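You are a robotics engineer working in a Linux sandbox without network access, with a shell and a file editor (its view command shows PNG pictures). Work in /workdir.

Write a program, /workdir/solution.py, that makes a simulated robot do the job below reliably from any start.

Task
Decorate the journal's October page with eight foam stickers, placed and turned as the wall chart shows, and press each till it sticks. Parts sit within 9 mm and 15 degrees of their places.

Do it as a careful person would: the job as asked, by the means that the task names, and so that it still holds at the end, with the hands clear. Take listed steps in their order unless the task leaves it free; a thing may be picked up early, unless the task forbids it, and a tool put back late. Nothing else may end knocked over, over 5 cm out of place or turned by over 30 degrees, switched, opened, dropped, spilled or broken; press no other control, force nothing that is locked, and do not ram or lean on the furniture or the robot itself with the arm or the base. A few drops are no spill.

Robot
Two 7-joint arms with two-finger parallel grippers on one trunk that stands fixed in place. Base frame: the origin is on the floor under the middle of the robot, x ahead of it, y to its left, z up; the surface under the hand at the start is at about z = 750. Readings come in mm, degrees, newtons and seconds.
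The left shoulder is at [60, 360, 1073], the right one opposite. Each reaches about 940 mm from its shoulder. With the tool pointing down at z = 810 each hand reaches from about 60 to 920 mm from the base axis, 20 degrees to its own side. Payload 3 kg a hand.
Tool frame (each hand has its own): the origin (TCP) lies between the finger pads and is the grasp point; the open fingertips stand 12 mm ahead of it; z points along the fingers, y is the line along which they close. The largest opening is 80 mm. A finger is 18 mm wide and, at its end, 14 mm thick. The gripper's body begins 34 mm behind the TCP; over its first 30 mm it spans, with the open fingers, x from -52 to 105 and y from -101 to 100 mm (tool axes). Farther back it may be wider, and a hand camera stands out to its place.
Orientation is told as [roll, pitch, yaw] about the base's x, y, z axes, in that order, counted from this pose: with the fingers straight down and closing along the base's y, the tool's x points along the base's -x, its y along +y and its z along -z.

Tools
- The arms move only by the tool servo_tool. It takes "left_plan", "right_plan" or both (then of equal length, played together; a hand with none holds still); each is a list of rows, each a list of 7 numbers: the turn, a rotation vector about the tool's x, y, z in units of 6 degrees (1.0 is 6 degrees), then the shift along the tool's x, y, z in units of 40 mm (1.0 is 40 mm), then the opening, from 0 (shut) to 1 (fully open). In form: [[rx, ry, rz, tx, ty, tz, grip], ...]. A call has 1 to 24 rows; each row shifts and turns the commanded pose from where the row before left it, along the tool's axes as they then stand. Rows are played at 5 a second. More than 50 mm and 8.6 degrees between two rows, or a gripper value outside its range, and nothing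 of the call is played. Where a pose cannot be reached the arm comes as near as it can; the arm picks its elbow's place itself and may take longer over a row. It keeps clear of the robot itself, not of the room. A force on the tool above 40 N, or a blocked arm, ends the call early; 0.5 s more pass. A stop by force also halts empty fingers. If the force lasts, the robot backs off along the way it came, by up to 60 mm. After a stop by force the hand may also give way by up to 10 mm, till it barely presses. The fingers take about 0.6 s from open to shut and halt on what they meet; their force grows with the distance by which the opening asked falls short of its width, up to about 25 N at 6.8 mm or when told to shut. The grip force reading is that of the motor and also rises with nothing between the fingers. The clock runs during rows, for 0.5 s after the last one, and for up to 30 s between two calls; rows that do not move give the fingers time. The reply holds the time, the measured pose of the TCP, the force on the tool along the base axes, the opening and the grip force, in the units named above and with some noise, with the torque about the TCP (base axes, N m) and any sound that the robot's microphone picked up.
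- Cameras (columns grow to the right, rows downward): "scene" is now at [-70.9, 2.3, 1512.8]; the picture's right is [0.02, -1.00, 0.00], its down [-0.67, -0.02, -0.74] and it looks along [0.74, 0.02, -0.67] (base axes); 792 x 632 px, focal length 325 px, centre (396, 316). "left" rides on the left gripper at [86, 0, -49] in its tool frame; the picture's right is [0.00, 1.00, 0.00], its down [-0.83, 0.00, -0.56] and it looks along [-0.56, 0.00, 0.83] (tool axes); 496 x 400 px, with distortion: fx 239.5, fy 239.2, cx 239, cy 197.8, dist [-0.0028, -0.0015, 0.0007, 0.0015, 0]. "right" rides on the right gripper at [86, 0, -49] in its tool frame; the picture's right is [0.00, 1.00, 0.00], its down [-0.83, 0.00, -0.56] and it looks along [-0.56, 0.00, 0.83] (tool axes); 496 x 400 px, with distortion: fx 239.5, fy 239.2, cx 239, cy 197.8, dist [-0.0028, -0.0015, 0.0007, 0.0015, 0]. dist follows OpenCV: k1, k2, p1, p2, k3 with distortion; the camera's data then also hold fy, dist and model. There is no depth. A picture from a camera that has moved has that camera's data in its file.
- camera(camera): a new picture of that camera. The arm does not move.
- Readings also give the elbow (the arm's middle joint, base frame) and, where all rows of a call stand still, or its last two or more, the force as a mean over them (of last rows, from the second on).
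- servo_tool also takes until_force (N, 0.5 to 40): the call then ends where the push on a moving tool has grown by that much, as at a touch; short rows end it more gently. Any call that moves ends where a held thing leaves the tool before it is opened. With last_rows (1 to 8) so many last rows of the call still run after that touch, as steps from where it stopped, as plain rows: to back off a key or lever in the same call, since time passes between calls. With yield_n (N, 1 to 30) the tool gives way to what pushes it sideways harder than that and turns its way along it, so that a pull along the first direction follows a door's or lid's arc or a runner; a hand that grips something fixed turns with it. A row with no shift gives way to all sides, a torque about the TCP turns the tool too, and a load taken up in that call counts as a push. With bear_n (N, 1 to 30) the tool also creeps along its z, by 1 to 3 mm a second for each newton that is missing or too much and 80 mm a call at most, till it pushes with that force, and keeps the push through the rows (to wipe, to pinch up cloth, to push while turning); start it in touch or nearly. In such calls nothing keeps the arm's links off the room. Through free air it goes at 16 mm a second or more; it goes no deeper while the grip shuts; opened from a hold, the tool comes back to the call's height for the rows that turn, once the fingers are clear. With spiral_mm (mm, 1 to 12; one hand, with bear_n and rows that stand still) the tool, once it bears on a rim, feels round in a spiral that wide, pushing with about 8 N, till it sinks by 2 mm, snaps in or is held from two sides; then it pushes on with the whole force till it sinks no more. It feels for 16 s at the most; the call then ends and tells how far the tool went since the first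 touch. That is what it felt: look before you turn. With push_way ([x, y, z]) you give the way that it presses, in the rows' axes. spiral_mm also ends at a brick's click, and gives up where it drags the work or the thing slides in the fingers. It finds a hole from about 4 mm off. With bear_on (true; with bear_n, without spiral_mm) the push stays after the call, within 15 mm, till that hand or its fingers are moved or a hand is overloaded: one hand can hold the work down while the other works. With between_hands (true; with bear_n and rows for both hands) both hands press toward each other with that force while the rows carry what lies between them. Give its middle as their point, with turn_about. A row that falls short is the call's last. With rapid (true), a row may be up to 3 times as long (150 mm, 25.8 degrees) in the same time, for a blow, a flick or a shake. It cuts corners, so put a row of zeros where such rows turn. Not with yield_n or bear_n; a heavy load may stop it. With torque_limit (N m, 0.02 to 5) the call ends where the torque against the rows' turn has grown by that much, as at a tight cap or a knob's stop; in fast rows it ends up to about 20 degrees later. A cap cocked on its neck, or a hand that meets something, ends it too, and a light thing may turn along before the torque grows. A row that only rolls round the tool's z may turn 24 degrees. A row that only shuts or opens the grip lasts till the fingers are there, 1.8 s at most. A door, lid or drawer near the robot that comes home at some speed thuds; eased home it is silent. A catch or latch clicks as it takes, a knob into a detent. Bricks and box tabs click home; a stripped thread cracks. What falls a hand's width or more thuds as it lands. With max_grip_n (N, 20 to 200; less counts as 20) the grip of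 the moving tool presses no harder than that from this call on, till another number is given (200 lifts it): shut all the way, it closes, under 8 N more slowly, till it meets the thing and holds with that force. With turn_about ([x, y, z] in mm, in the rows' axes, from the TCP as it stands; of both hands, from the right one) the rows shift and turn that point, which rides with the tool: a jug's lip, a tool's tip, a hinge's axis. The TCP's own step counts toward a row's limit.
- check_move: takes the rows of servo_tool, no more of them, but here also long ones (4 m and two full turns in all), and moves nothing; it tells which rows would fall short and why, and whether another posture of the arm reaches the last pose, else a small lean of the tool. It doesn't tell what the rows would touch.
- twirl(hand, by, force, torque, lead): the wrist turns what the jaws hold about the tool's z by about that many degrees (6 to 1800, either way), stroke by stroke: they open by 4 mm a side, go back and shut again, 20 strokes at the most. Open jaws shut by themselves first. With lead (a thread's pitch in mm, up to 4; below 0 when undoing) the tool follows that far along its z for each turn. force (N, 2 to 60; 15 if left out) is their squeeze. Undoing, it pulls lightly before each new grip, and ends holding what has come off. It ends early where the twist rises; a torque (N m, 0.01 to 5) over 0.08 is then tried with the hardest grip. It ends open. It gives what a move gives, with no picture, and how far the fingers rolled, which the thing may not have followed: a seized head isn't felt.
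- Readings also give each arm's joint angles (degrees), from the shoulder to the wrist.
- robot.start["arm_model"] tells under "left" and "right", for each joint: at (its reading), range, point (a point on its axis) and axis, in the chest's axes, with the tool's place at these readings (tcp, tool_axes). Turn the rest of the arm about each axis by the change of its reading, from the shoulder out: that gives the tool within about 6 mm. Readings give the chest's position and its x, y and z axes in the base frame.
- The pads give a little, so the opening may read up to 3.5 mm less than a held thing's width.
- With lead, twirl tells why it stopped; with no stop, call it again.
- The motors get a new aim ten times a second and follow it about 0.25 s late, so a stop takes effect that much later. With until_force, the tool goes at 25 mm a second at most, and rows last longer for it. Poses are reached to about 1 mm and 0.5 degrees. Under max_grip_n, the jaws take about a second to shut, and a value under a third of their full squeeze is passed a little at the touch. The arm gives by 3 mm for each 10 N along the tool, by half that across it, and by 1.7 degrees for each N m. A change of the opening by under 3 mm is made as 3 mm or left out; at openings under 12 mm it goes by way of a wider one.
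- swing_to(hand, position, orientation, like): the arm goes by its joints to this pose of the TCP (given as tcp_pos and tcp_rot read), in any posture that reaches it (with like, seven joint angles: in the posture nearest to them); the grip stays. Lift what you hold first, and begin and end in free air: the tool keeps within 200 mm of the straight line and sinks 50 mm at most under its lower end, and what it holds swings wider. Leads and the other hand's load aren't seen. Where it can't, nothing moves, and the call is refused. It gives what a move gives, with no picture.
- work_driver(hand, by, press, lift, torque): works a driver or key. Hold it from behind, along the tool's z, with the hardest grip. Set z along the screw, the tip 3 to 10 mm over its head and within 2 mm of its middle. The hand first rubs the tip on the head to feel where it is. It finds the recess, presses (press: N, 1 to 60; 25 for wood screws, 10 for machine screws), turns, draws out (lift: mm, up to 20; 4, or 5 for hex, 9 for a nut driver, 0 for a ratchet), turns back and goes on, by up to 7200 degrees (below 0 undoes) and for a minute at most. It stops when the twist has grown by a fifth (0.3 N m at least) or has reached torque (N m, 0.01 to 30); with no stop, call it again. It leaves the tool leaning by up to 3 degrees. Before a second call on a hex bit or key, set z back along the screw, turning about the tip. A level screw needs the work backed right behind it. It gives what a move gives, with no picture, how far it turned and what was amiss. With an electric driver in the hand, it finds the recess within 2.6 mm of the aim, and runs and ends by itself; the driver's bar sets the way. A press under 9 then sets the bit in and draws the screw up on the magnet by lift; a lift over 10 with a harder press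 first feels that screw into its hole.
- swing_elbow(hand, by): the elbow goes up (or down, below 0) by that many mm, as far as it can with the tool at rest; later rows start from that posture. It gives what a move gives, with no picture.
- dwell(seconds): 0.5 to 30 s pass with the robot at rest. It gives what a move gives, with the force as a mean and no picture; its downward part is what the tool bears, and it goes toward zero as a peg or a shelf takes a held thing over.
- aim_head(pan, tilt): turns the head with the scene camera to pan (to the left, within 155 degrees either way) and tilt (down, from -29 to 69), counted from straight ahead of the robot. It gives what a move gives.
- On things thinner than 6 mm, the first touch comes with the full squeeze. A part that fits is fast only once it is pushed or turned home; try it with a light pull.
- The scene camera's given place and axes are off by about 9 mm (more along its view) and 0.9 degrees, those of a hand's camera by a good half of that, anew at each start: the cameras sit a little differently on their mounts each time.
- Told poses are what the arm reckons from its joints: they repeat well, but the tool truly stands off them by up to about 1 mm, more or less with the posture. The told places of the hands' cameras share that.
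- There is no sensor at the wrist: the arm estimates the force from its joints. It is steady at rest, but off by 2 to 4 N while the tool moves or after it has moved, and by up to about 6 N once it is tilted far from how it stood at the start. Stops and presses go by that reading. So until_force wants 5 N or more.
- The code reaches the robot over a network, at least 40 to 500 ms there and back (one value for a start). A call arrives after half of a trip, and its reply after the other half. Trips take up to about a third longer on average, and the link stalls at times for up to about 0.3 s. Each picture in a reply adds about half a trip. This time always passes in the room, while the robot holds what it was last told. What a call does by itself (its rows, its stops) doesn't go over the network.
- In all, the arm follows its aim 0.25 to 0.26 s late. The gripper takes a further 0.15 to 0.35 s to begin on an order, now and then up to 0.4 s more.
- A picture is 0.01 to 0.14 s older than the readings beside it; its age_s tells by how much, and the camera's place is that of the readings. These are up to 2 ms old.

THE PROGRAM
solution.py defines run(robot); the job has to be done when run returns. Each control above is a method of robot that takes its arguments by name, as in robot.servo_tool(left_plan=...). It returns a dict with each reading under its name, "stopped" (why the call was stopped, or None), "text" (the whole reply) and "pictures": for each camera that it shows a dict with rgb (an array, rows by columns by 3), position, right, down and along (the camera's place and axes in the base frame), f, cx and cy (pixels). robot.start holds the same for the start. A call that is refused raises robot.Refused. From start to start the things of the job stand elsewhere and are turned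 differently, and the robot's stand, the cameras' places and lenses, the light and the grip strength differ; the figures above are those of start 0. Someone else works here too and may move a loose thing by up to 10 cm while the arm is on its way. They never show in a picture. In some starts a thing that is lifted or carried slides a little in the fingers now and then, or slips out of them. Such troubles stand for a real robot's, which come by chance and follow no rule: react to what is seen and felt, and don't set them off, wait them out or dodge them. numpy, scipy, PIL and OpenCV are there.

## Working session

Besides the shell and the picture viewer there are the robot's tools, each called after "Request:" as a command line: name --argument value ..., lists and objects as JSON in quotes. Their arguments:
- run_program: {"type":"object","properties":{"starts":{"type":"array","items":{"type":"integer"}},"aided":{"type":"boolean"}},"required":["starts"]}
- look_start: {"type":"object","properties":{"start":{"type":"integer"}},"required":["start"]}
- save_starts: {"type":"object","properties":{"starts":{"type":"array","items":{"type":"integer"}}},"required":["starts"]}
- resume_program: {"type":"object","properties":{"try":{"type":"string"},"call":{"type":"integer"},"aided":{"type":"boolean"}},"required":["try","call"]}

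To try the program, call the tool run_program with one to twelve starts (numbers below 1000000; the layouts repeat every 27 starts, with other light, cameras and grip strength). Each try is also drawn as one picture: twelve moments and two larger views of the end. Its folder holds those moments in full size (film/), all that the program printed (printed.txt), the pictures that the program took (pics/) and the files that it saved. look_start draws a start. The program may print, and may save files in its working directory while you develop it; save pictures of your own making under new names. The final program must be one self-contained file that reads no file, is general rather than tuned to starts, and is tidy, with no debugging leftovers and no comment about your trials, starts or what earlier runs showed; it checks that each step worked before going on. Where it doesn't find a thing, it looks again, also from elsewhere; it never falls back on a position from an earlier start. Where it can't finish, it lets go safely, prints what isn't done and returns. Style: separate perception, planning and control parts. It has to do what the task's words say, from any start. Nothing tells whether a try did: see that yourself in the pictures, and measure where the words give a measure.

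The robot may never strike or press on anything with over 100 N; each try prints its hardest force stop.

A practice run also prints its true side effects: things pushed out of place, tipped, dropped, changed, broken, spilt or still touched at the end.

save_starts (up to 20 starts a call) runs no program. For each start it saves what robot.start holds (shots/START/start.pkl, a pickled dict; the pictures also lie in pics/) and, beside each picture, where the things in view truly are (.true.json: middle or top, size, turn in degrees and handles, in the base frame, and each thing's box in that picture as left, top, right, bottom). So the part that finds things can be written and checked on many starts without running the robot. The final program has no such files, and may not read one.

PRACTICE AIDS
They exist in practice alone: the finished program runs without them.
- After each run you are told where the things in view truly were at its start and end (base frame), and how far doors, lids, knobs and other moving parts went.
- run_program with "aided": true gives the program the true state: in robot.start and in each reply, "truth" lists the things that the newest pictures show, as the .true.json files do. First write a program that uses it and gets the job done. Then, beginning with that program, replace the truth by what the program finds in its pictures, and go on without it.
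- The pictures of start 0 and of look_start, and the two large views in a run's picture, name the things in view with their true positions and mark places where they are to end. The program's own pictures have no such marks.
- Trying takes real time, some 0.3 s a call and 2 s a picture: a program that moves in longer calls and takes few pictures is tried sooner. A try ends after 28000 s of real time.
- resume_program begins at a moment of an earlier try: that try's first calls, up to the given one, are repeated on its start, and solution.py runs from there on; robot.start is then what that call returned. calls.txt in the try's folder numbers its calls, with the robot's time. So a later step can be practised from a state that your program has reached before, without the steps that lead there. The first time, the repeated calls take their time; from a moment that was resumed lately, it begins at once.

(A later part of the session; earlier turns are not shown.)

```bash
cd /workdir && cat parts/p2* parts/p3* parts/p4*
```

```text
# ---------------------------------------------------------------------------------------------
# Perception: pictures
# ---------------------------------------------------------------------------------------------

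def edge_sides(layer, fine, coarse, noise):
    detail = cv2.GaussianBlur(layer, (0, 0), fine) - cv2.GaussianBlur(layer, (0, 0), coarse)
    return detail / np.hypot(detail, noise)


class View:
    """A picture of a hand camera, with the pose of the tool that it was taken from."""

    def __init__(self, picture, opening, mount):
        """mount: how the camera sits off its told place; a shift in tool axes, and a roll."""
        self.picture, self.opening = picture, opening
        self.rgb = np.asarray(picture["rgb"], np.float32)
        self.lens = np.array([[picture["f"], 0, picture["cx"]],
                              [0, picture.get("fy", picture["f"]), picture["cy"]], [0, 0, 1]])
        self.distortion = np.array(picture.get("dist", np.zeros(5)), float)
        told = unit(np.array([picture["right"], picture["down"], picture["along"]], float))
        cos, sin = heading(CAMERA_SLANT)
        self.axes = told.T @ [[0, 1, 0], [-cos, 0, -sin], [-sin, 0, cos]]
        self.tcp = picture["position"] - self.axes @ CAMERA_AT
        self.eye = self.from_tool(CAMERA_AT + mount[:3])
        self.camera_axes = Rotation.from_euler("z", mount[3], degrees=True).as_matrix() @ told

    def with_mount(self, mount):
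        return View(self.picture, self.opening, mount)

    def from_tool(self, points):
        return self.tcp + points @ self.axes.T

    def pixels(self, points):
        """Column and row of base-frame points; far outside for what lies beside or behind."""
        local = (points - self.eye) @ self.camera_axes.T
        depth = np.maximum(local[..., 2], 0.3 * np.linalg.norm(local, axis=-1))
        x, y = local[..., 0] / depth, local[..., 1] / depth
        k1, k2, p1, p2, k3 = self.distortion
        r2 = np.minimum(x * x + y * y, 2.0)
        gain = 1 + r2 * (k1 + r2 * (k2 + r2 * k3))
        x, y = (x * gain + 2 * p1 * x * y + p2 * (r2 + 2 * x * x),
                y * gain + 2 * p2 * x * y + p1 * (r2 + 2 * y * y))
        pixels = np.stack([x, y], -1) * np.diag(self.lens)[:2] + self.lens[:2, 2]
        return np.where(local[..., 2:] > 0, pixels, -1e4)

    def rays(self, pixels):
        """Base-frame directions of pixels, of length 1 along the camera's view."""
        flat = cv2.undistortPoints(np.asarray(pixels, float).reshape(-1, 1, 2), self.lens,
                                   self.distortion)
        return at_height(flat[:, 0], 1.0) @ self.camera_axes

    def on_level(self, pixels, z):
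        rays = self.rays(pixels)
        return (self.eye + rays * (z - self.eye[2]) / np.minimum(rays[:, 2:], -1e-3))[:, :2]

    def sample(self, layer, points):
        """Values of a layer of the picture at a two-dimensional array of base-frame points."""
        return cv2.remap(layer, self.pixels(points).astype(np.float32), None, cv2.INTER_LINEAR)

    @cached_property
    def free(self):
        """1 where the hand's own fingers don't hide the scene."""
        free = np.ones(self.rgb.shape[:2], np.float32)
        inner = self.opening / 2
        pad = box_corners((-9.5, inner - 0.5, -11), (9.5, inner + 15, TIP_REACH + 0.5))
        shank = np.r_[box_corners((-9.5, inner + 3, -8), (9.5, inner + 17, -8)),
                      box_corners((-11, inner - 1, -40), (11, inner + 27, -40))]
        for side, part in product((-1, 1), (pad, shank)):
            corners = self.pixels(self.from_tool(part * [1, side, 1]))
            cv2.fillConvexPoly(free, cv2.convexHull(np.round(corners).astype(np.int32)), 0.0)
        return free

    @cached_property
    def logs(self):
        """Logarithms of red, green and blue: shade and colour cast only add to them."""
        return np.log(cv2.GaussianBlur(self.rgb, (0, 0), 0.6) + 10.0)

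    @cached_property
    def colour(self):
        """Red against green, yellow against blue, and brightness."""
        mix = np.float32([[1.0, -1.0, 0.0], [0.5, 0.5, -1.0], [0.2, 0.2, 0.2]])
        return self.logs @ mix.T

    @cached_property
    def tint(self):
        """Colour without brightness, which the edges of shadows hardly change."""
        return self.colour[..., :2].copy()

    @cached_property
    def relief(self):
        """Near 1 on the paler side of any edge, however faint, and near -1 on the other."""
        return edge_sides(self.logs.min(2), 0.7, 1.6, 0.01)

    @cached_property
    def ink(self):
        """How much darker than their surroundings thin strokes are."""
        ink = cv2.morphologyEx(self.logs[..., :2].mean(2), cv2.MORPH_BLACKHAT, disc(11))
        return cv2.GaussianBlur(ink, (0, 0), 0.7)


def first_edge(profile):
    """Where a profile that starts on a light ground first drops, to a fraction of a pixel."""
    drops = np.maximum(-np.diff(np.log(profile + 10.0)), 0.0)
    peak = int(np.argmax(drops > 0.4 * drops.max()))
    while peak + 1 < len(drops) and drops[peak + 1] > drops[peak]:
        peak += 1
    around = np.arange(max(peak - 2, 0), min(peak + 2, len(drops)))
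    return np.average(around + 0.5, weights=np.maximum(-np.diff(profile)[around], 1e-6))


def pad_marks(view, side):
    """Column of a black pad's innermost bump and row of its front edge, or None.

    The fingers must be open and seen against something evenly light.
    """
    grey = cv2.GaussianBlur(view.rgb.mean(2), (0, 0), 0.6)
    middle = view.pixels(view.from_tool(np.array([0.0, side * (view.opening / 2 + 3), 2.0])))
    left, top = np.maximum(np.round(middle - 55).astype(int), 0)
    window = grey[top:top + 110, left:left + 110]
    black, light = np.percentile(window, [4, 70])
    dark = (window < black + 0.3 * (light - black)).astype(np.uint8)
    count, labels, stats, _ = cv2.connectedComponentsWithStats(
        cv2.morphologyEx(dark, cv2.MORPH_OPEN, disc(7)))
    if light < 2 * black or count < 2:
        return None
    rows, columns = np.nonzero(labels == 1 + np.argmax(stats[1:, cv2.CC_STAT_AREA]))
    rows, columns = rows + top, columns + left
    if not 1000 < len(rows) < 5000:
        return None
    front, start = rows.min(), side * (np.min(side * columns) - 12)
    across = grey[front + 14:front + 30, start + side * np.arange(20)]
    bump = np.sort([first_edge(profile) for profile in across])[2:8].mean()
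    front_column = int(np.median(columns[rows <= front + 2]))
    along = grey[front - 8:front + 6, front_column - 4:front_column + 5].mean(1)
    ground = np.r_[across[:, :4].ravel(), along[:3]]
    if np.ptp(ground) > 0.2 * ground.mean():
        return None
    return start + side * bump, front - 8 + first_edge(along)


PAD_BUMP = np.array([-6.0, -2.1, 4.0])     # tool axes; y counts from the half opening
PAD_FRONT = np.array([9.0, 5.0, 9.3])


def measure_mount(view, marks):
    """How the camera truly sits on the hand, from where it sees the two pads; or None."""
    def misfit(mount):
        trial, errors = view.with_mount(mount), []
        for side, seen in marks.items():
            points = (np.array([PAD_BUMP, PAD_FRONT]) + [0, view.opening / 2, 0]) * [1, side, 1]
            errors.extend(np.diag(trial.pixels(view.from_tool(points))) - seen)
        return errors

    mount = least_squares(misfit, np.zeros(4)).x
    return mount if np.linalg.norm(mount[:3]) < 16 and abs(mount[3]) < 3 else None


# ---------------------------------------------------------------------------------------------
# Perception: finding known flat pictures
# ---------------------------------------------------------------------------------------------

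FINE = 2    # pixels per mm of the patterns cut from the chart


class Sighting(NamedTuple):
    place: Place
    score: float    # correlation with the pattern; 1 is a perfect match


def standardised(values):
    values = values - values.mean(0)
    return values.ravel() / max(np.linalg.norm(values), 1e-9)


class Pattern:
    """A flat picture of known size, cut from the chart, that can be looked for in views."""

    def __init__(self, layer, sheet, mask, middle, least_score):
        """layer: name of the views' layer that sheet is from; middle: in pixels of sheet."""
        self.layer, self.least_score = layer, least_score
        self.sure_score = least_score + 0.1     # for a match where nothing was expected
        self.sheet, self.mask, self.middle = np.atleast_3d(sheet), mask.astype(np.float32), middle
        self.points = (np.argwhere(mask) - middle) / FINE
        self.values = self.sheet[mask]
        self.radius = int(np.linalg.norm(self.points, axis=1).max()) + 2

    def stencil(self, turn):
        """The pattern so turned, at one pixel per mm: its mask and its standardised values."""
        span = np.arange(-self.radius, self.radius + 1)
        source = (self.middle + FINE * turned(grid(span, span), -turn))[..., ::-1]
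        source = source.astype(np.float32)
        mask = cv2.remap(self.mask, source, None, cv2.INTER_LINEAR) > 0.5
        soft = cv2.GaussianBlur(self.sheet, (0, 0), FINE)
        values = np.atleast_3d(cv2.remap(soft, source, None, cv2.INTER_LINEAR))
        values[mask] = standardised(values[mask]).reshape(-1, values.shape[2])
        return mask.astype(np.float32), values * mask[..., None]

    def search(self, view, around, reach, turn_range=180.0, squash=1.0, leniency=0.0):
        """The best sighting within reach of a place and in its plane, or None."""
        span = np.arange(-int(reach) - self.radius, int(reach) + self.radius + 1)
        points = around.on_face(grid(span, span))
        seen = view.sample(view.free, points) > 0.99
        if seen.sum() < 0.5 * len(self.points) / FINE ** 2:
            return None
        plan = np.atleast_3d(view.sample(getattr(view, self.layer), points))
        plan = (plan - np.median(plan[seen], 0)) * seen[..., None]
        plan = np.atleast_3d(cv2.GaussianBlur(plan, (0, 0), 0.8))
        channels, power = cv2.split(plan), np.sum(plan ** 2, 2)
        floor = 0.1 * self.values.var(0).sum()
        step = min(12.0, 200.0 / self.radius)
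        peaks = []
        for turn in around.turn + step * np.arange(-(turn_range // step), turn_range // step + 1):
            mask, values = self.stencil(turn)
            area = mask.sum()
            sums = sum(cv2.matchTemplate(channel, mask, cv2.TM_CCORR) ** 2 for channel in channels)
            spread = cv2.matchTemplate(power, mask, cv2.TM_CCORR) - sums / area
            score = (cv2.matchTemplate(plan, values, cv2.TM_CCORR)
                     / np.sqrt(np.maximum(spread, floor * area)))
            best = np.unravel_index(np.argmax(score), score.shape)
            middle = around.on_face(np.subtract(best, int(reach)))
            peaks.append((score[best], Place(*middle, turn, around.lean_x, around.lean_y)))
        peaks.sort(key=lambda peak: -peak[0])
        fits = [self.refine([view], place, squash=squash) for _, place in peaks[:3]]
        best = max(fits, key=lambda fit: fit.score)
        in_range = best.place.offset_from(around)[1] <= turn_range + step
        return best if in_range and best.score >= self.least_score - leniency else None

    def spread_out(self, place, view, squash):
        """The pattern's points at a place, narrowed along the viewing hand's closing axis."""
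        points = turned(self.points[::2], place.turn)
        closing = view.axes[:2, 1]
        return place.on_face(points + np.outer(points @ closing, closing) * (squash - 1.0))[None]

    def refine(self, views, place, free=("x", "y", "turn"), squash=1.0):
        """Fit some fields of the place so that the pattern agrees best with all the views."""
        shown = [view.sample(view.free, self.spread_out(place, view, squash))[0] > 0.99
                 for view in views]
        if min(part.mean() for part in shown) < 0.6:
            return Sighting(place, 0.0)
        wanted = np.concatenate([standardised(self.values[::2][part]) for part in shown])

        def observed(guess):
            return np.concatenate([standardised(view.sample(
                getattr(view, self.layer), self.spread_out(Place(*guess), view, squash))[0][part])
                for view, part in zip(views, shown)])

        steps = np.diag([0.4, 0.4, 0.4, 30.0 / self.radius, 2.0, 2.0])[np.isin(Place._fields, free)]
        guess = np.array(place, float)
        for _ in range(20):
            slopes = np.stack([observed(guess + s) - observed(guess - s) for s in steps], 1) / 2
            change = np.linalg.lstsq(slopes, wanted - observed(guess), rcond=None)[0]
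            guess += np.clip(change, -3, 3) @ steps
            if np.abs(change).max() < 0.03:
                break
        guess[3] = wrapped(guess[3])
        return Sighting(Place(*guess), float(observed(guess) @ wanted) / len(views))


# ---------------------------------------------------------------------------------------------
# Perception: the wall chart
# ---------------------------------------------------------------------------------------------

FRAME_MARGIN = 1.0    # from the page's edge to the middle of the line drawn around it


@dataclass(eq=False)
class Side:
    """A sticker as it shows from one side."""
    pattern: Pattern
    outline: np.ndarray     # closely spaced points of its convex outline, in its own axes


@dataclass(eq=False)
class Sticker:
    name: str
    goal: Place             # relative to the page
    face: Side
    back: Side
    up: Side                # the side that it was last seen from

    @property
    def pattern(self):
        return self.up.pattern

    @property
    def outline(self):
        return self.up.outline

    def lowest_at(self, place):
        """Height of the lowest point of its underside."""
        return place.on_face(turned(self.outline, place.turn))[:, 2].min() - THICKNESS


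def sharpened_corners(corners, ink):
    """Corners of a four-sided frame, from lines fitted along the middle of its strokes."""
    lines, offsets = [], np.arange(-5, 5.01, 0.25)
    for start, end in zip(corners, np.roll(corners, -1, 0)):
        normal = turned(unit(end - start), 90)
        along = start + np.linspace(0.08, 0.92, 40)[:, None] * (end - start)
        across = (along[:, None] + offsets[:, None] * normal).astype(np.float32)
        depth = cv2.remap(ink, across, None, cv2.INTER_LINEAR)
        weight = np.maximum(depth - 0.5 * depth.max(1, keepdims=True), 1e-9)
        stroke = along + np.outer(weight @ offsets / weight.sum(1), normal)
        dx, dy, x, y = cv2.fitLine(np.float32(stroke), cv2.DIST_HUBER, 0.3, 0.01, 0.01).ravel()
        lines.append(np.cross([x, y, 1], [x + dx, y + dy, 1]))
    crossings = np.cross(np.roll(lines, 1, 0), lines)
    return crossings[:, :2] / crossings[:, 2:]


def find_chart_frame(view):
    """Pixels of the corners of the page-shaped frame on the wall ahead, or None.

    Their order: bottom right, top right, top left, bottom left.
    """
    for level in (0.2, 0.14, 0.1, 0.07, 0.05):
        blank = (view.ink < level).astype(np.uint8)
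        for contour in cv2.findContours(blank, cv2.RETR_LIST, cv2.CHAIN_APPROX_SIMPLE)[0]:
            hull = cv2.convexHull(contour)
            if not max(2500, 0.85 * cv2.contourArea(hull)) < cv2.contourArea(contour) < 1e5:
                continue
            corners = cv2.approxPolyDP(hull, 0.03 * cv2.arcLength(hull, True), True)[:, 0]
            if len(corners) != 4:
                continue
            corners = sharpened_corners(corners.astype(float), view.ink)
            rays = view.rays(corners)
            on_wall = rays[:, [2, 1]] / rays[:, :1]
            order = np.argsort(bearing(on_wall - on_wall.mean(0)))
            sides = np.linalg.norm(on_wall[order] - np.roll(on_wall[order], -1, 0), axis=1)
            if abs(sides[::2].sum() / sides[1::2].sum() - PAGE_SIZE[0] / PAGE_SIZE[1]) < 0.12:
                return corners[order]
    return None


def triangulate(views, pixels):
    """The points that several views show at these pixels."""
    directions = unit(np.array([view.rays(seen) for view, seen in zip(views, pixels)]))
    across = np.eye(3) - directions[..., None] * directions[..., None, :]
    eyes = np.array([view.eye for view in views])[:, None, :, None]
    return np.linalg.solve(across.sum(0), (across @ eyes).sum(0))[..., 0]


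def flattened(layer, corners):
    """What lies within the chart's frame, indexed by the page's own x and y."""
    rows, columns = (PAGE_SIZE * FINE).astype(int)
    low, high = -FRAME_MARGIN * FINE - 0.5, (PAGE_SIZE + FRAME_MARGIN) * FINE - 0.5
    target = np.float32([[low, low], [low, high[0]], [high[1], high[0]], [high[1], low]])
    warp = cv2.getPerspectiveTransform(np.float32(corners), target)
    return cv2.warpPerspective(layer, warp, (columns, rows), flags=cv2.INTER_CUBIC)


def printed_area(colour, ink):
    """Where the flattened chart differs from its bare, unevenly lit paper."""
    colour = cv2.GaussianBlur(colour, (0, 0), 0.5 * FINE)
    inside = np.zeros(ink.shape, bool)
    inside[3 * FINE:-3 * FINE, 3 * FINE:-3 * FINE] = True
    tint = np.linalg.norm(colour[..., :2] - np.median(colour[..., :2], (0, 1)), axis=2)
    bold = ((tint > 0.15) | (ink > 0.2)).astype(np.uint8)
    bare = np.float32(inside & (cv2.dilate(bold, disc(6 * FINE)) == 0))
    weight = cv2.GaussianBlur(bare, (0, 0), 5 * FINE)[..., None] + 1e-12
    paper = cv2.GaussianBlur(colour * bare[..., None], (0, 0), 5 * FINE) / weight
    contrast = np.linalg.norm(colour - paper, axis=2)
    nearby = cv2.dilate(contrast, disc(3 * FINE))
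    return inside & (contrast > np.maximum(0.075, 0.4 * np.minimum(nearby, 0.6)))


def convex_outline(points, margin):
    """Points about half a mm apart on the convex hull of some points, grown by a margin."""
    ring = margin * heading(np.arange(0.0, 360.0, 15.0))
    hull = cv2.convexHull(np.float32(points))[:, 0]
    hull = cv2.convexHull(np.float32(hull[:, None] + ring).reshape(-1, 2))[:, 0]
    loop = np.r_[hull, hull[:1]]
    run = np.r_[0, np.cumsum(np.linalg.norm(np.diff(loop, axis=0), axis=1))]
    stations = np.arange(0, run[-1], 0.5)
    return np.stack([np.interp(stations, run, loop[:, axis]) for axis in (0, 1)], 1)


def printed_face(colour, shape):
    """The face of a sticker whose print has this shape in the flattened chart."""
    middle = np.argwhere(shape).mean(0)
    mask = cv2.dilate(np.uint8(shape), disc(2 * FINE)) > 0
    return Side(Pattern("tint", colour[..., :2].copy(), mask, middle, least_score=0.75),
                convex_outline((np.argwhere(shape) - middle) / FINE, BORDER))


def blank_back(shape):
    """The back of the same sticker: only its mirrored shape shows, paler than its surroundings."""
    mirrored = shape[:, ::-1]
    middle = np.argwhere(mirrored).mean(0)
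    foam = cv2.dilate(np.uint8(mirrored), disc(2 * BORDER * FINE))
    foam = np.float32(cv2.GaussianBlur(np.float32(foam), (0, 0), 0.7 * FINE) > 0.5)
    sheet = edge_sides(foam, 0.8 * FINE, 2.0 * FINE, 0.1)
    mask = cv2.dilate(foam, disc(4 * FINE)) > 0
    return Side(Pattern("relief", sheet, mask, middle, least_score=0.58),
                convex_outline((np.argwhere(mirrored) - middle) / FINE, BORDER))


def read_chart(view, corners):
    """The stickers, in reading order, and the page's lettering; None if they don't show well."""
    colour, ink = flattened(view.colour, corners), flattened(view.ink, corners)
    page_middle = (np.array(ink.shape) - 1) / 2
    printed = printed_area(colour, ink)
    joined = cv2.morphologyEx(printed.astype(np.uint8), cv2.MORPH_CLOSE, disc(2.5 * FINE))
    shapes, count = ndimage.label(joined, np.ones((3, 3)))
    lettering, found = np.zeros(ink.shape, np.uint8), []
    for shape in (shapes == label for label in range(1, count + 1)):
        if ndimage.distance_transform_edt(shape).max() > 5 * FINE:
            found.append(ndimage.binary_fill_holes(shape))
        elif shape.sum() > 15 * FINE ** 2:
            lettering |= shape
    if len(found) != STICKER_COUNT or not lettering.any():
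        return None
    stickers = []
    for shape in found:
        near = cv2.dilate(shape.astype(np.uint8), disc(8 * FINE)) > 0
        shape |= printed & near & (lettering == 0)
        face = printed_face(colour, shape)
        goal = Place(*(face.pattern.middle - page_middle) / FINE, THICKNESS, 0.0)
        down, across = PAGE_SIZE / 2 - goal.xy
        stickers.append(Sticker(
            f"the sticker for {across:.0f} mm from the page's left and {down:.0f} mm from its top",
            goal, face, blank_back(shape), up=face))
    stickers.sort(key=lambda sticker: -sticker.goal.x - 0.3 * sticker.goal.y)
    beside_stickers = cv2.dilate(np.uint8(np.any(found, 0)), disc(8 * FINE)) > 0
    mask = (cv2.dilate(lettering, disc(7 * FINE)) > 0) & ~beside_stickers
    return stickers, Pattern("ink", ink, mask, page_middle, least_score=0.6)
```

```bash
cd /workdir && cat parts/p5* parts/p7*
```

```text
# ---------------------------------------------------------------------------------------------
# Perception: the desk
# ---------------------------------------------------------------------------------------------

def stereo_points(views):
    """Points of the scene that the first view and its close neighbours agree upon."""
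    def detail(view):
        surroundings = cv2.GaussianBlur(view.colour, (0, 0), 4.0)
        return view.colour - surroundings * np.float32([0.5, 0.5, 0.8])

    main, others = views[0], views[1:]
    size = main.rgb.shape[1::-1]
    reference, layers = detail(main), [np.dstack([detail(view), view.free]) for view in others]
    anchors = np.float32(size) * np.float32([[0.2, 0.2], [0.8, 0.2], [0.8, 0.7], [0.2, 0.7]])
    levels = main.eye[2] - 1 / np.linspace(1 / (main.eye[2] - TABLE_Z + 30), 1 / 150.0, 80)
    costs = []
    for z in levels:
        on_level, misfits = at_height(main.on_level(anchors, z), z), []
        for view, layer in zip(others, layers):
            warp = cv2.getPerspectiveTransform(np.float32(view.pixels(on_level)), anchors)
            warped = cv2.warpPerspective(layer, warp, size)
            misfit = np.minimum(np.abs(warped[..., :3] - reference).sum(2), 0.4)
            misfit[warped[..., 3] < 0.99] = 0.4
            misfits.append(cv2.GaussianBlur(misfit, (0, 0), 2))
        costs.append(np.sort(misfits, 0)[:3].mean(0))
    costs = np.array(costs)
    best = costs.argmin(0)
    elsewhere = np.abs(np.arange(len(levels))[:, None, None] - best) > 3
    sure = costs.min(0) < 0.75 * np.where(elsewhere, costs, np.inf).min(0)
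    sure &= (main.free > 0) & (ndimage.median_filter(best, 5) == best)
    rows, columns = np.nonzero(cv2.morphologyEx(np.uint8(sure), cv2.MORPH_OPEN, disc(3)))
    heights = levels[best[rows, columns]]
    return at_height(main.on_level(np.c_[columns, rows], heights[:, None]), heights)


class Obstacles:
    """What stands on the desk, as a field of distances to it."""

    CELL = 4.0
    CORNER = np.array([280.0, -640.0, TABLE_Z])
    SHAPE = (200, 330, 66)

    def __init__(self, points):
        points = points[points[:, 2] > TABLE_Z + 23]
        for radius, least in ((10, 25), (60, 150)):    # stray points are false matches
            company = cKDTree(points).query_ball_point(points, radius, return_length=True)
            points = points[company >= least]
        tall = points[:, 2] > TABLE_Z + 75
        levels = TABLE_Z + self.CELL * np.arange(self.SHAPE[2])
        low = cv2.morphologyEx(self.heights_of(points[~tall]), cv2.MORPH_CLOSE, disc(9))
        solid = levels <= low[..., None]
        # A bunch of thin tall things counts as one block, as some of them may not have shown.
        # They fan out from their holder, so the block narrows downward.
        tops = self.heights_of(points[tall])
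        bunches, count = ndimage.label(cv2.dilate(np.uint8(tops > TABLE_Z), disc(9)))
        for bunch in ((bunches == label) & (tops > TABLE_Z) for label in range(1, count + 1)):
            hull = cv2.convexHull(np.int32(np.argwhere(bunch)[:, ::-1]))
            block = cv2.fillConvexPoly(np.zeros(bunch.shape, np.uint8), hull, 1)
            depth = ndimage.distance_transform_edt(block) * self.CELL
            under_top = tops[bunch].max() - levels
            narrowing = np.minimum(2.0 + 0.13 * under_top, 0.25 * depth.max())
            solid |= (under_top >= 0) & (depth[..., None] > narrowing)
        self.highest = levels[solid.any((0, 1))].max()
        self.field = np.float32(ndimage.distance_transform_edt(~solid) - 0.5) * self.CELL

    def heights_of(self, points):
        cells = np.round((points - self.CORNER) / self.CELL).astype(int)[:, :2]
        inside = np.all((cells >= 0) & (cells < self.SHAPE[:2]), 1)
        heights = np.full(self.SHAPE[:2], TABLE_Z, np.float32)
        np.maximum.at(heights, tuple(cells[inside].T), points[inside, 2])
        return heights

    def gap(self, points):
        cells = np.moveaxis((points - self.CORNER) / self.CELL, -1, 0)
        return ndimage.map_coordinates(self.field, cells, order=1, mode="nearest")


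def green_patches(view):
    """Middles of rack-sized green areas on the desk, the largest first."""
    cell = 4.0
    ahead = view.on_level([view.lens[:2, 2]], RACK_FLOOR_Z)[0]
    plane = ahead + grid(np.arange(-300, 300, cell), np.arange(-400, 400, cell))
    points = at_height(plane, RACK_FLOOR_Z)
    seen = view.sample(view.free, points) > 0.99
    redness = view.sample(view.colour, points)[..., 0]
    green = np.uint8(seen & (redness < np.median(redness[seen]) - 0.3))
    labels, count = ndimage.label(cv2.morphologyEx(green, cv2.MORPH_CLOSE, disc(11)))
    patches = sorted((plane[labels == label] for label in range(1, count + 1)), key=len)[::-1]
    return [(patch.min(0) + patch.max(0)) / 2 for patch in patches if len(patch) * cell ** 2 > 5000]


class Rack:
    """The rails, traced from the stickers that lie balanced and evenly spaced on them."""

    def __init__(self, places):
        middles = np.array([place.xy for place in places.values()])
        steps = (middles[:, None] - middles).reshape(-1, 2)
        steps = steps[np.abs(np.linalg.norm(steps, axis=1) - 60.0) < 15.0]
        turn = bearing(heading(4 * bearing(steps)).sum(0)) / 4
        self.place = Place(*middles.mean(0), RAIL_Z, turn)
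        self.homes = {sticker: place.relative_to(self.place) for sticker, place in places.items()}
        outlines = [home.outward(sticker.outline) for sticker, home in self.homes.items()]
        middles = np.array([(outline.min(0) + outline.max(0)) / 2 for outline in outlines])
        self.rails, slots = (np.unique([row[np.abs(row - one) < 20].mean() for one in row])
                             for row in middles.T)
        self.ends = slots[0] - 30.0, slots[-1] + 30.0
        self.other_slots = [slot for slot in grid(self.rails, slots).reshape(-1, 2)
                            if np.linalg.norm(middles - slot, axis=1).min() > 20]

    def follow(self, places):
        """Move the rack so that these stickers, which haven't been touched, lie at their homes."""
        homes = np.array([self.homes[sticker] for sticker in places])
        seen = np.array(list(places.values()))
        rod = np.array([[[10.0, 0.0]], [[-10.0, 0.0]]])
        before, after = ((rows[:, :2] + turned(rod, rows[:, 3])).reshape(-1, 2) @ [1, 1j]
                         for rows in (homes, seen))
        turn = np.angle(np.vdot(before - before.mean(), after - after.mean()), deg=True)
        self.place = Place(*(seen[:, :2] - turned(homes[:, :2], turn)).mean(0), RAIL_Z, turn)

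    def covers(self, point):
        across, along = self.place.inward(point)
        return (self.rails[0] - 25 < across < self.rails[-1] + 25
                and self.ends[0] < along < self.ends[1])

    def beside_rails(self, point, room):
        """The nearest point that is so far from the sides of the rails."""
        across, along = self.place.inward(point)
        rail = self.rails[np.abs(self.rails - across).argmin()]
        aside = np.copysign(max(abs(across - rail), RAIL_WIDTH / 2 + room), across - rail)
        return self.place.outward([rail + aside, along])

    def slopes(self):
        """The planes in which a sticker would lean against a rail."""
        return [Place(*self.place.outward([rail + side * 18.0, np.mean(self.ends)]), RAIL_Z - 5.0,
                      0.0, *turned([0.0, side * 40.0], self.place.turn))
                for rail, side in product(self.rails, (-1, 1))]

    def tops(self):
        """Points on the rails, and on the spare things that may lie in the other slots."""
        bars = grid(np.add.outer(self.rails, np.linspace(-0.5, 0.5, 5) * RAIL_WIDTH).ravel(),
                    np.arange(*self.ends, 3.0)).reshape(-1, 2)
        ring = 15.0 * heading(np.arange(0.0, 360.0, 10.0))
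        return np.concatenate([at_height(self.place.outward(bars), RAIL_Z)] + [
            at_height(self.place.outward(slot + ring), RAIL_Z + THICKNESS)
            for slot in self.other_slots])


# ---------------------------------------------------------------------------------------------
# Control
# ---------------------------------------------------------------------------------------------

ROWS_PER_CALL = 24
ROW_MM, ROW_DEGREES = 40.0, 6.0         # the units of a row
UPRIGHT = np.diag([-1.0, 1.0, -1.0])    # tool axes at zero roll, pitch and yaw
DOWN = np.array([0.0, 0.0, -1.0])
STROKE_PACE = 36.0
LEAST_GRIP_STEP = 3.2
GENTLEST_GRIP = 20.0
FOAM_SQUEEZE = (1.8, 12.0)              # least and most that a well gripped sticker answers with
MOST_STIFFNESS = 3.2                    # N per mm, of the arm on foam


class Arm:
    """One arm with its gripper and camera."""

    def __init__(self, robot, hand):
        self.robot, self.hand = robot, hand
        self.mount = np.zeros(4)
        self.biases = [np.zeros(3)]     # of the TCP's readings, against the camera's told places
        self.touches = []               # how far above their reckoned heights surfaces were met
        self.trail = []                 # the poses at which the last moves ended
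        self.pose = np.zeros(5)
        self.note(robot.start)
        self.asked_opening = min(self.opening, FULL_OPENING)

    def note(self, reply):
        def reading(name):
            return reply[f"{self.hand}_{name}"]

        turn = Rotation.from_euler("xyz", reading("tcp_rot"), degrees=True)
        self.axes = turn.as_matrix() @ UPRIGHT
        yaw = self.pose[3] + wrapped(bearing(self.axes[:2, 1]) - 90.0 - self.pose[3])
        tilt = np.degrees(np.arctan2(self.axes[2, 0], -self.axes[2, 2]))
        self.tcp_reading = np.array(reading("tcp_pos"))
        self.pose = np.r_[self.tcp_reading - np.median(self.biases[-5:], 0), yaw, tilt]
        self.joints, self.elbow = np.array(reading("joint angles")), np.array(reading("elbow"))
        self.opening, self.squeeze = reading("grip_width"), reading("grasp_force")
        self.force = np.array(reply.get(f"{self.hand}_mean force", reading("wrist_force")))

    def play(self, steps, **options):
        """Play rows of [turn, shift] with the opening asked; returns why they stopped, or None."""
        for first in range(0, len(steps), ROWS_PER_CALL):
            rows = [[*map(float, step), self.asked_opening / FULL_OPENING]
                    for step in steps[first:first + ROWS_PER_CALL]]
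            try:
                reply = self.robot.servo_tool(**{f"{self.hand}_plan": rows}, **options)
            except self.robot.Refused as refusal:
                raise Failure(f"the {self.hand} arm refused a move: {refusal}") from refusal
            self.note(reply)
            self.trail.append(self.pose)
            if reply["stopped"]:
                return reply["stopped"]
        return None

    def steps_through(self, poses):
        points = np.r_[[self.pose[:3]], poses[:, :3]]
        axes = np.r_[[self.axes], tool_axes(poses)]
        back = axes[:-1].transpose(0, 2, 1)
        turns = Rotation.from_matrix(back @ axes[1:]).as_rotvec(degrees=True)
        shifts = (back @ np.diff(points, axis=0)[..., None])[..., 0]
        return np.c_[turns / ROW_DEGREES, shifts / ROW_MM]

    def follow(self, waypoints, pace=40.0):
        """Go through poses in free air, at so many mm a row, and come to rest at the last."""
        ahead = subdivided([self.pose, *waypoints], pace, 7.0)
        goal, carrying, false_alarms = ahead[-1:], self.holding, 0
        while len(ahead):
            leg = ahead[:ROWS_PER_CALL - 2]
            stop = self.play(np.r_[self.steps_through(leg), np.zeros((2, 6))])
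            if not stop:
                ahead = ahead[len(leg):]
                continue
            # Foam that gives in the grip may lose touch with a pad for a moment.
            false_alarms += 1
            if "left the tool" not in stop or self.holding != carrying or false_alarms > 5:
                raise Failure(f"the {self.hand} arm was stopped: {stop}")
            nearest = np.linalg.norm((leg - self.pose) * [1, 1, 1, 5, 5], axis=1).argmin()
            ahead = np.r_[subdivided([self.pose, leg[nearest]], pace, 7.0), ahead[nearest + 1:]]
        if 1.2 < np.linalg.norm(self.pose - goal) < 8.0:
            self.play(np.r_[self.steps_through(goal), np.zeros((2, 6))])
        if np.linalg.norm(self.pose - goal) > 3.0:
            raise OutOfReach(f"the {self.hand} arm falls short of a pose")

    @property
    def wound_up(self):
        """Whether the upper arm has rolled over, which leaves its joints little room."""
        return abs(self.joints[2]) > 100.0

    def swing_home(self):
        """From near the parked pose, go to it in the posture that leaves the joints most room."""
        try:
            self.note(self.robot.swing_to(
                hand=self.hand, position=PARKED[self.hand][:3].tolist(),
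                orientation=[0.0, 0.0, 0.0], like=PARKED_JOINTS))
        except self.robot.Refused as refusal:
            raise OutOfReach(f"the {self.hand} arm refused to swing: {refusal}") from refusal

    def raise_elbow(self):
        """Bring the elbow above the shoulder, so that the forearm comes down steeply."""
        if self.elbow[2] < SHOULDER[self.hand][2] + 100.0:
            try:
                self.note(self.robot.swing_elbow(hand=self.hand, by=300.0))
            except self.robot.Refused as refusal:
                raise OutOfReach(f"the {self.hand} elbow refused to rise: {refusal}") from refusal
        if self.elbow[2] < SHOULDER[self.hand][2]:
            raise OutOfReach(f"the {self.hand} elbow stays low")

    def shift(self, by, pace, rest=2, **options):
        """Shift the arm's aim, also against a load; returns why it stopped, or None."""
        count = max(1, int(np.ceil(np.linalg.norm(by) / pace)))
        step = np.r_[np.zeros(3), self.axes.T @ by / count / ROW_MM]
        return self.play(np.r_[[step] * count, np.zeros((rest, 6))], **options)

    def set_opening(self, opening):
        """Move the fingers, and wait till they and the foam between them have settled."""
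        opening = float(np.clip(opening, 0.0, FULL_OPENING))
        if opening == self.asked_opening:
            return
        self.asked_opening = opening
        for _ in range(5):
            stop = self.play(np.zeros((7, 6)), max_grip_n=GENTLEST_GRIP)
            if not stop and (self.opening < 10.0 or self.squeeze < FOAM_SQUEEZE[1]):
                break

    @property
    def holding(self):
        return self.squeeze > 0.9 and self.opening > 10.0

    def grip(self, width, squash):
        """Close on foam of about this width; returns whether it feels like that."""
        self.set_opening(width - squash)
        if self.squeeze < FOAM_SQUEEZE[0]:
            self.set_opening(self.asked_opening - LEAST_GRIP_STEP)
        elif self.squeeze > FOAM_SQUEEZE[1]:    # the fingers overshot and stay there
            self.set_opening(self.asked_opening + LEAST_GRIP_STEP)
        return self.holding and self.squeeze < FOAM_SQUEEZE[1]

    def let_go_moving(self, goal, opening):
        """Open the fingers during a steady stroke to a pose."""
        self.asked_opening = float(min(opening, FULL_OPENING))
        stop = self.shift(goal[:3] - self.pose[:3], STROKE_PACE)
        if stop:
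            raise Failure(f"the {self.hand} arm was stopped: {stop}")

    def feel_down(self, pose, above, beyond=0.0):
        """Lower the hand from so far above a pose to so far beyond it; returns if it touched."""
        self.follow([raised(pose, above + 8.0), raised(pose, above)], pace=12.0)
        for _ in range(3):
            way = DOWN * (self.pose[2] - pose[2] + beyond)
            if not self.shift(way, 1.0, rest=0, until_force=6.0):
                return False
            if self.pose[2] < pose[2] + self.touch_height + 1.0:
                break
        return True

    @property
    def touch_height(self):
        """How far above a surface's reckoned height the fingertips meet it."""
        return float(np.median(self.touches)) if self.touches else 1.0

    def set_down(self, pose, above=4.0):
        """Bring the fingertips onto the surface that a pose has them on, or else to the pose."""
        if not self.feel_down(pose, above, 4.5):
            self.follow([raised(pose, self.touch_height + 0.5)], pace=2.0)
        elif abs(self.pose[2] - pose[2]) < 2.5:
            self.touches.append(self.pose[2] - pose[2])

    def press_down(self, top, force, seconds):
        """Press straight down at a pose that just touches; returns the force that was kept up."""
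        self.follow([raised(top, 12.0)])
        self.follow([raised(top, 2.5)], pace=4.0)
        unloaded, start = self.force[2], self.pose[2]
        step, depth = 2.5, 0.0
        while step > 0.3 and depth < 16.0:
            if self.shift(DOWN * step, 0.8):
                raise Failure("the press was stopped")
            depth += step
            step = min(force - (self.force[2] - unloaded), 0.7 * force) / MOST_STIFFNESS
        if self.play(np.zeros((round(5 * seconds), 6))):
            raise Failure("the press was stopped")
        kept = self.force[2] - unloaded
        self.shift(-DOWN * depth, 0.8, rest=0)
        self.follow([np.r_[self.pose[:2], start + 15.0, self.pose[3:]]], pace=8.0)
        return kept

    def look(self):
        picture = self.robot.camera(camera=self.hand)["pictures"][self.hand]
        view = View(picture, self.opening, self.mount)
        self.biases.append(self.tcp_reading - view.tcp)
        self.pose[:3] = view.tcp
        return view
```

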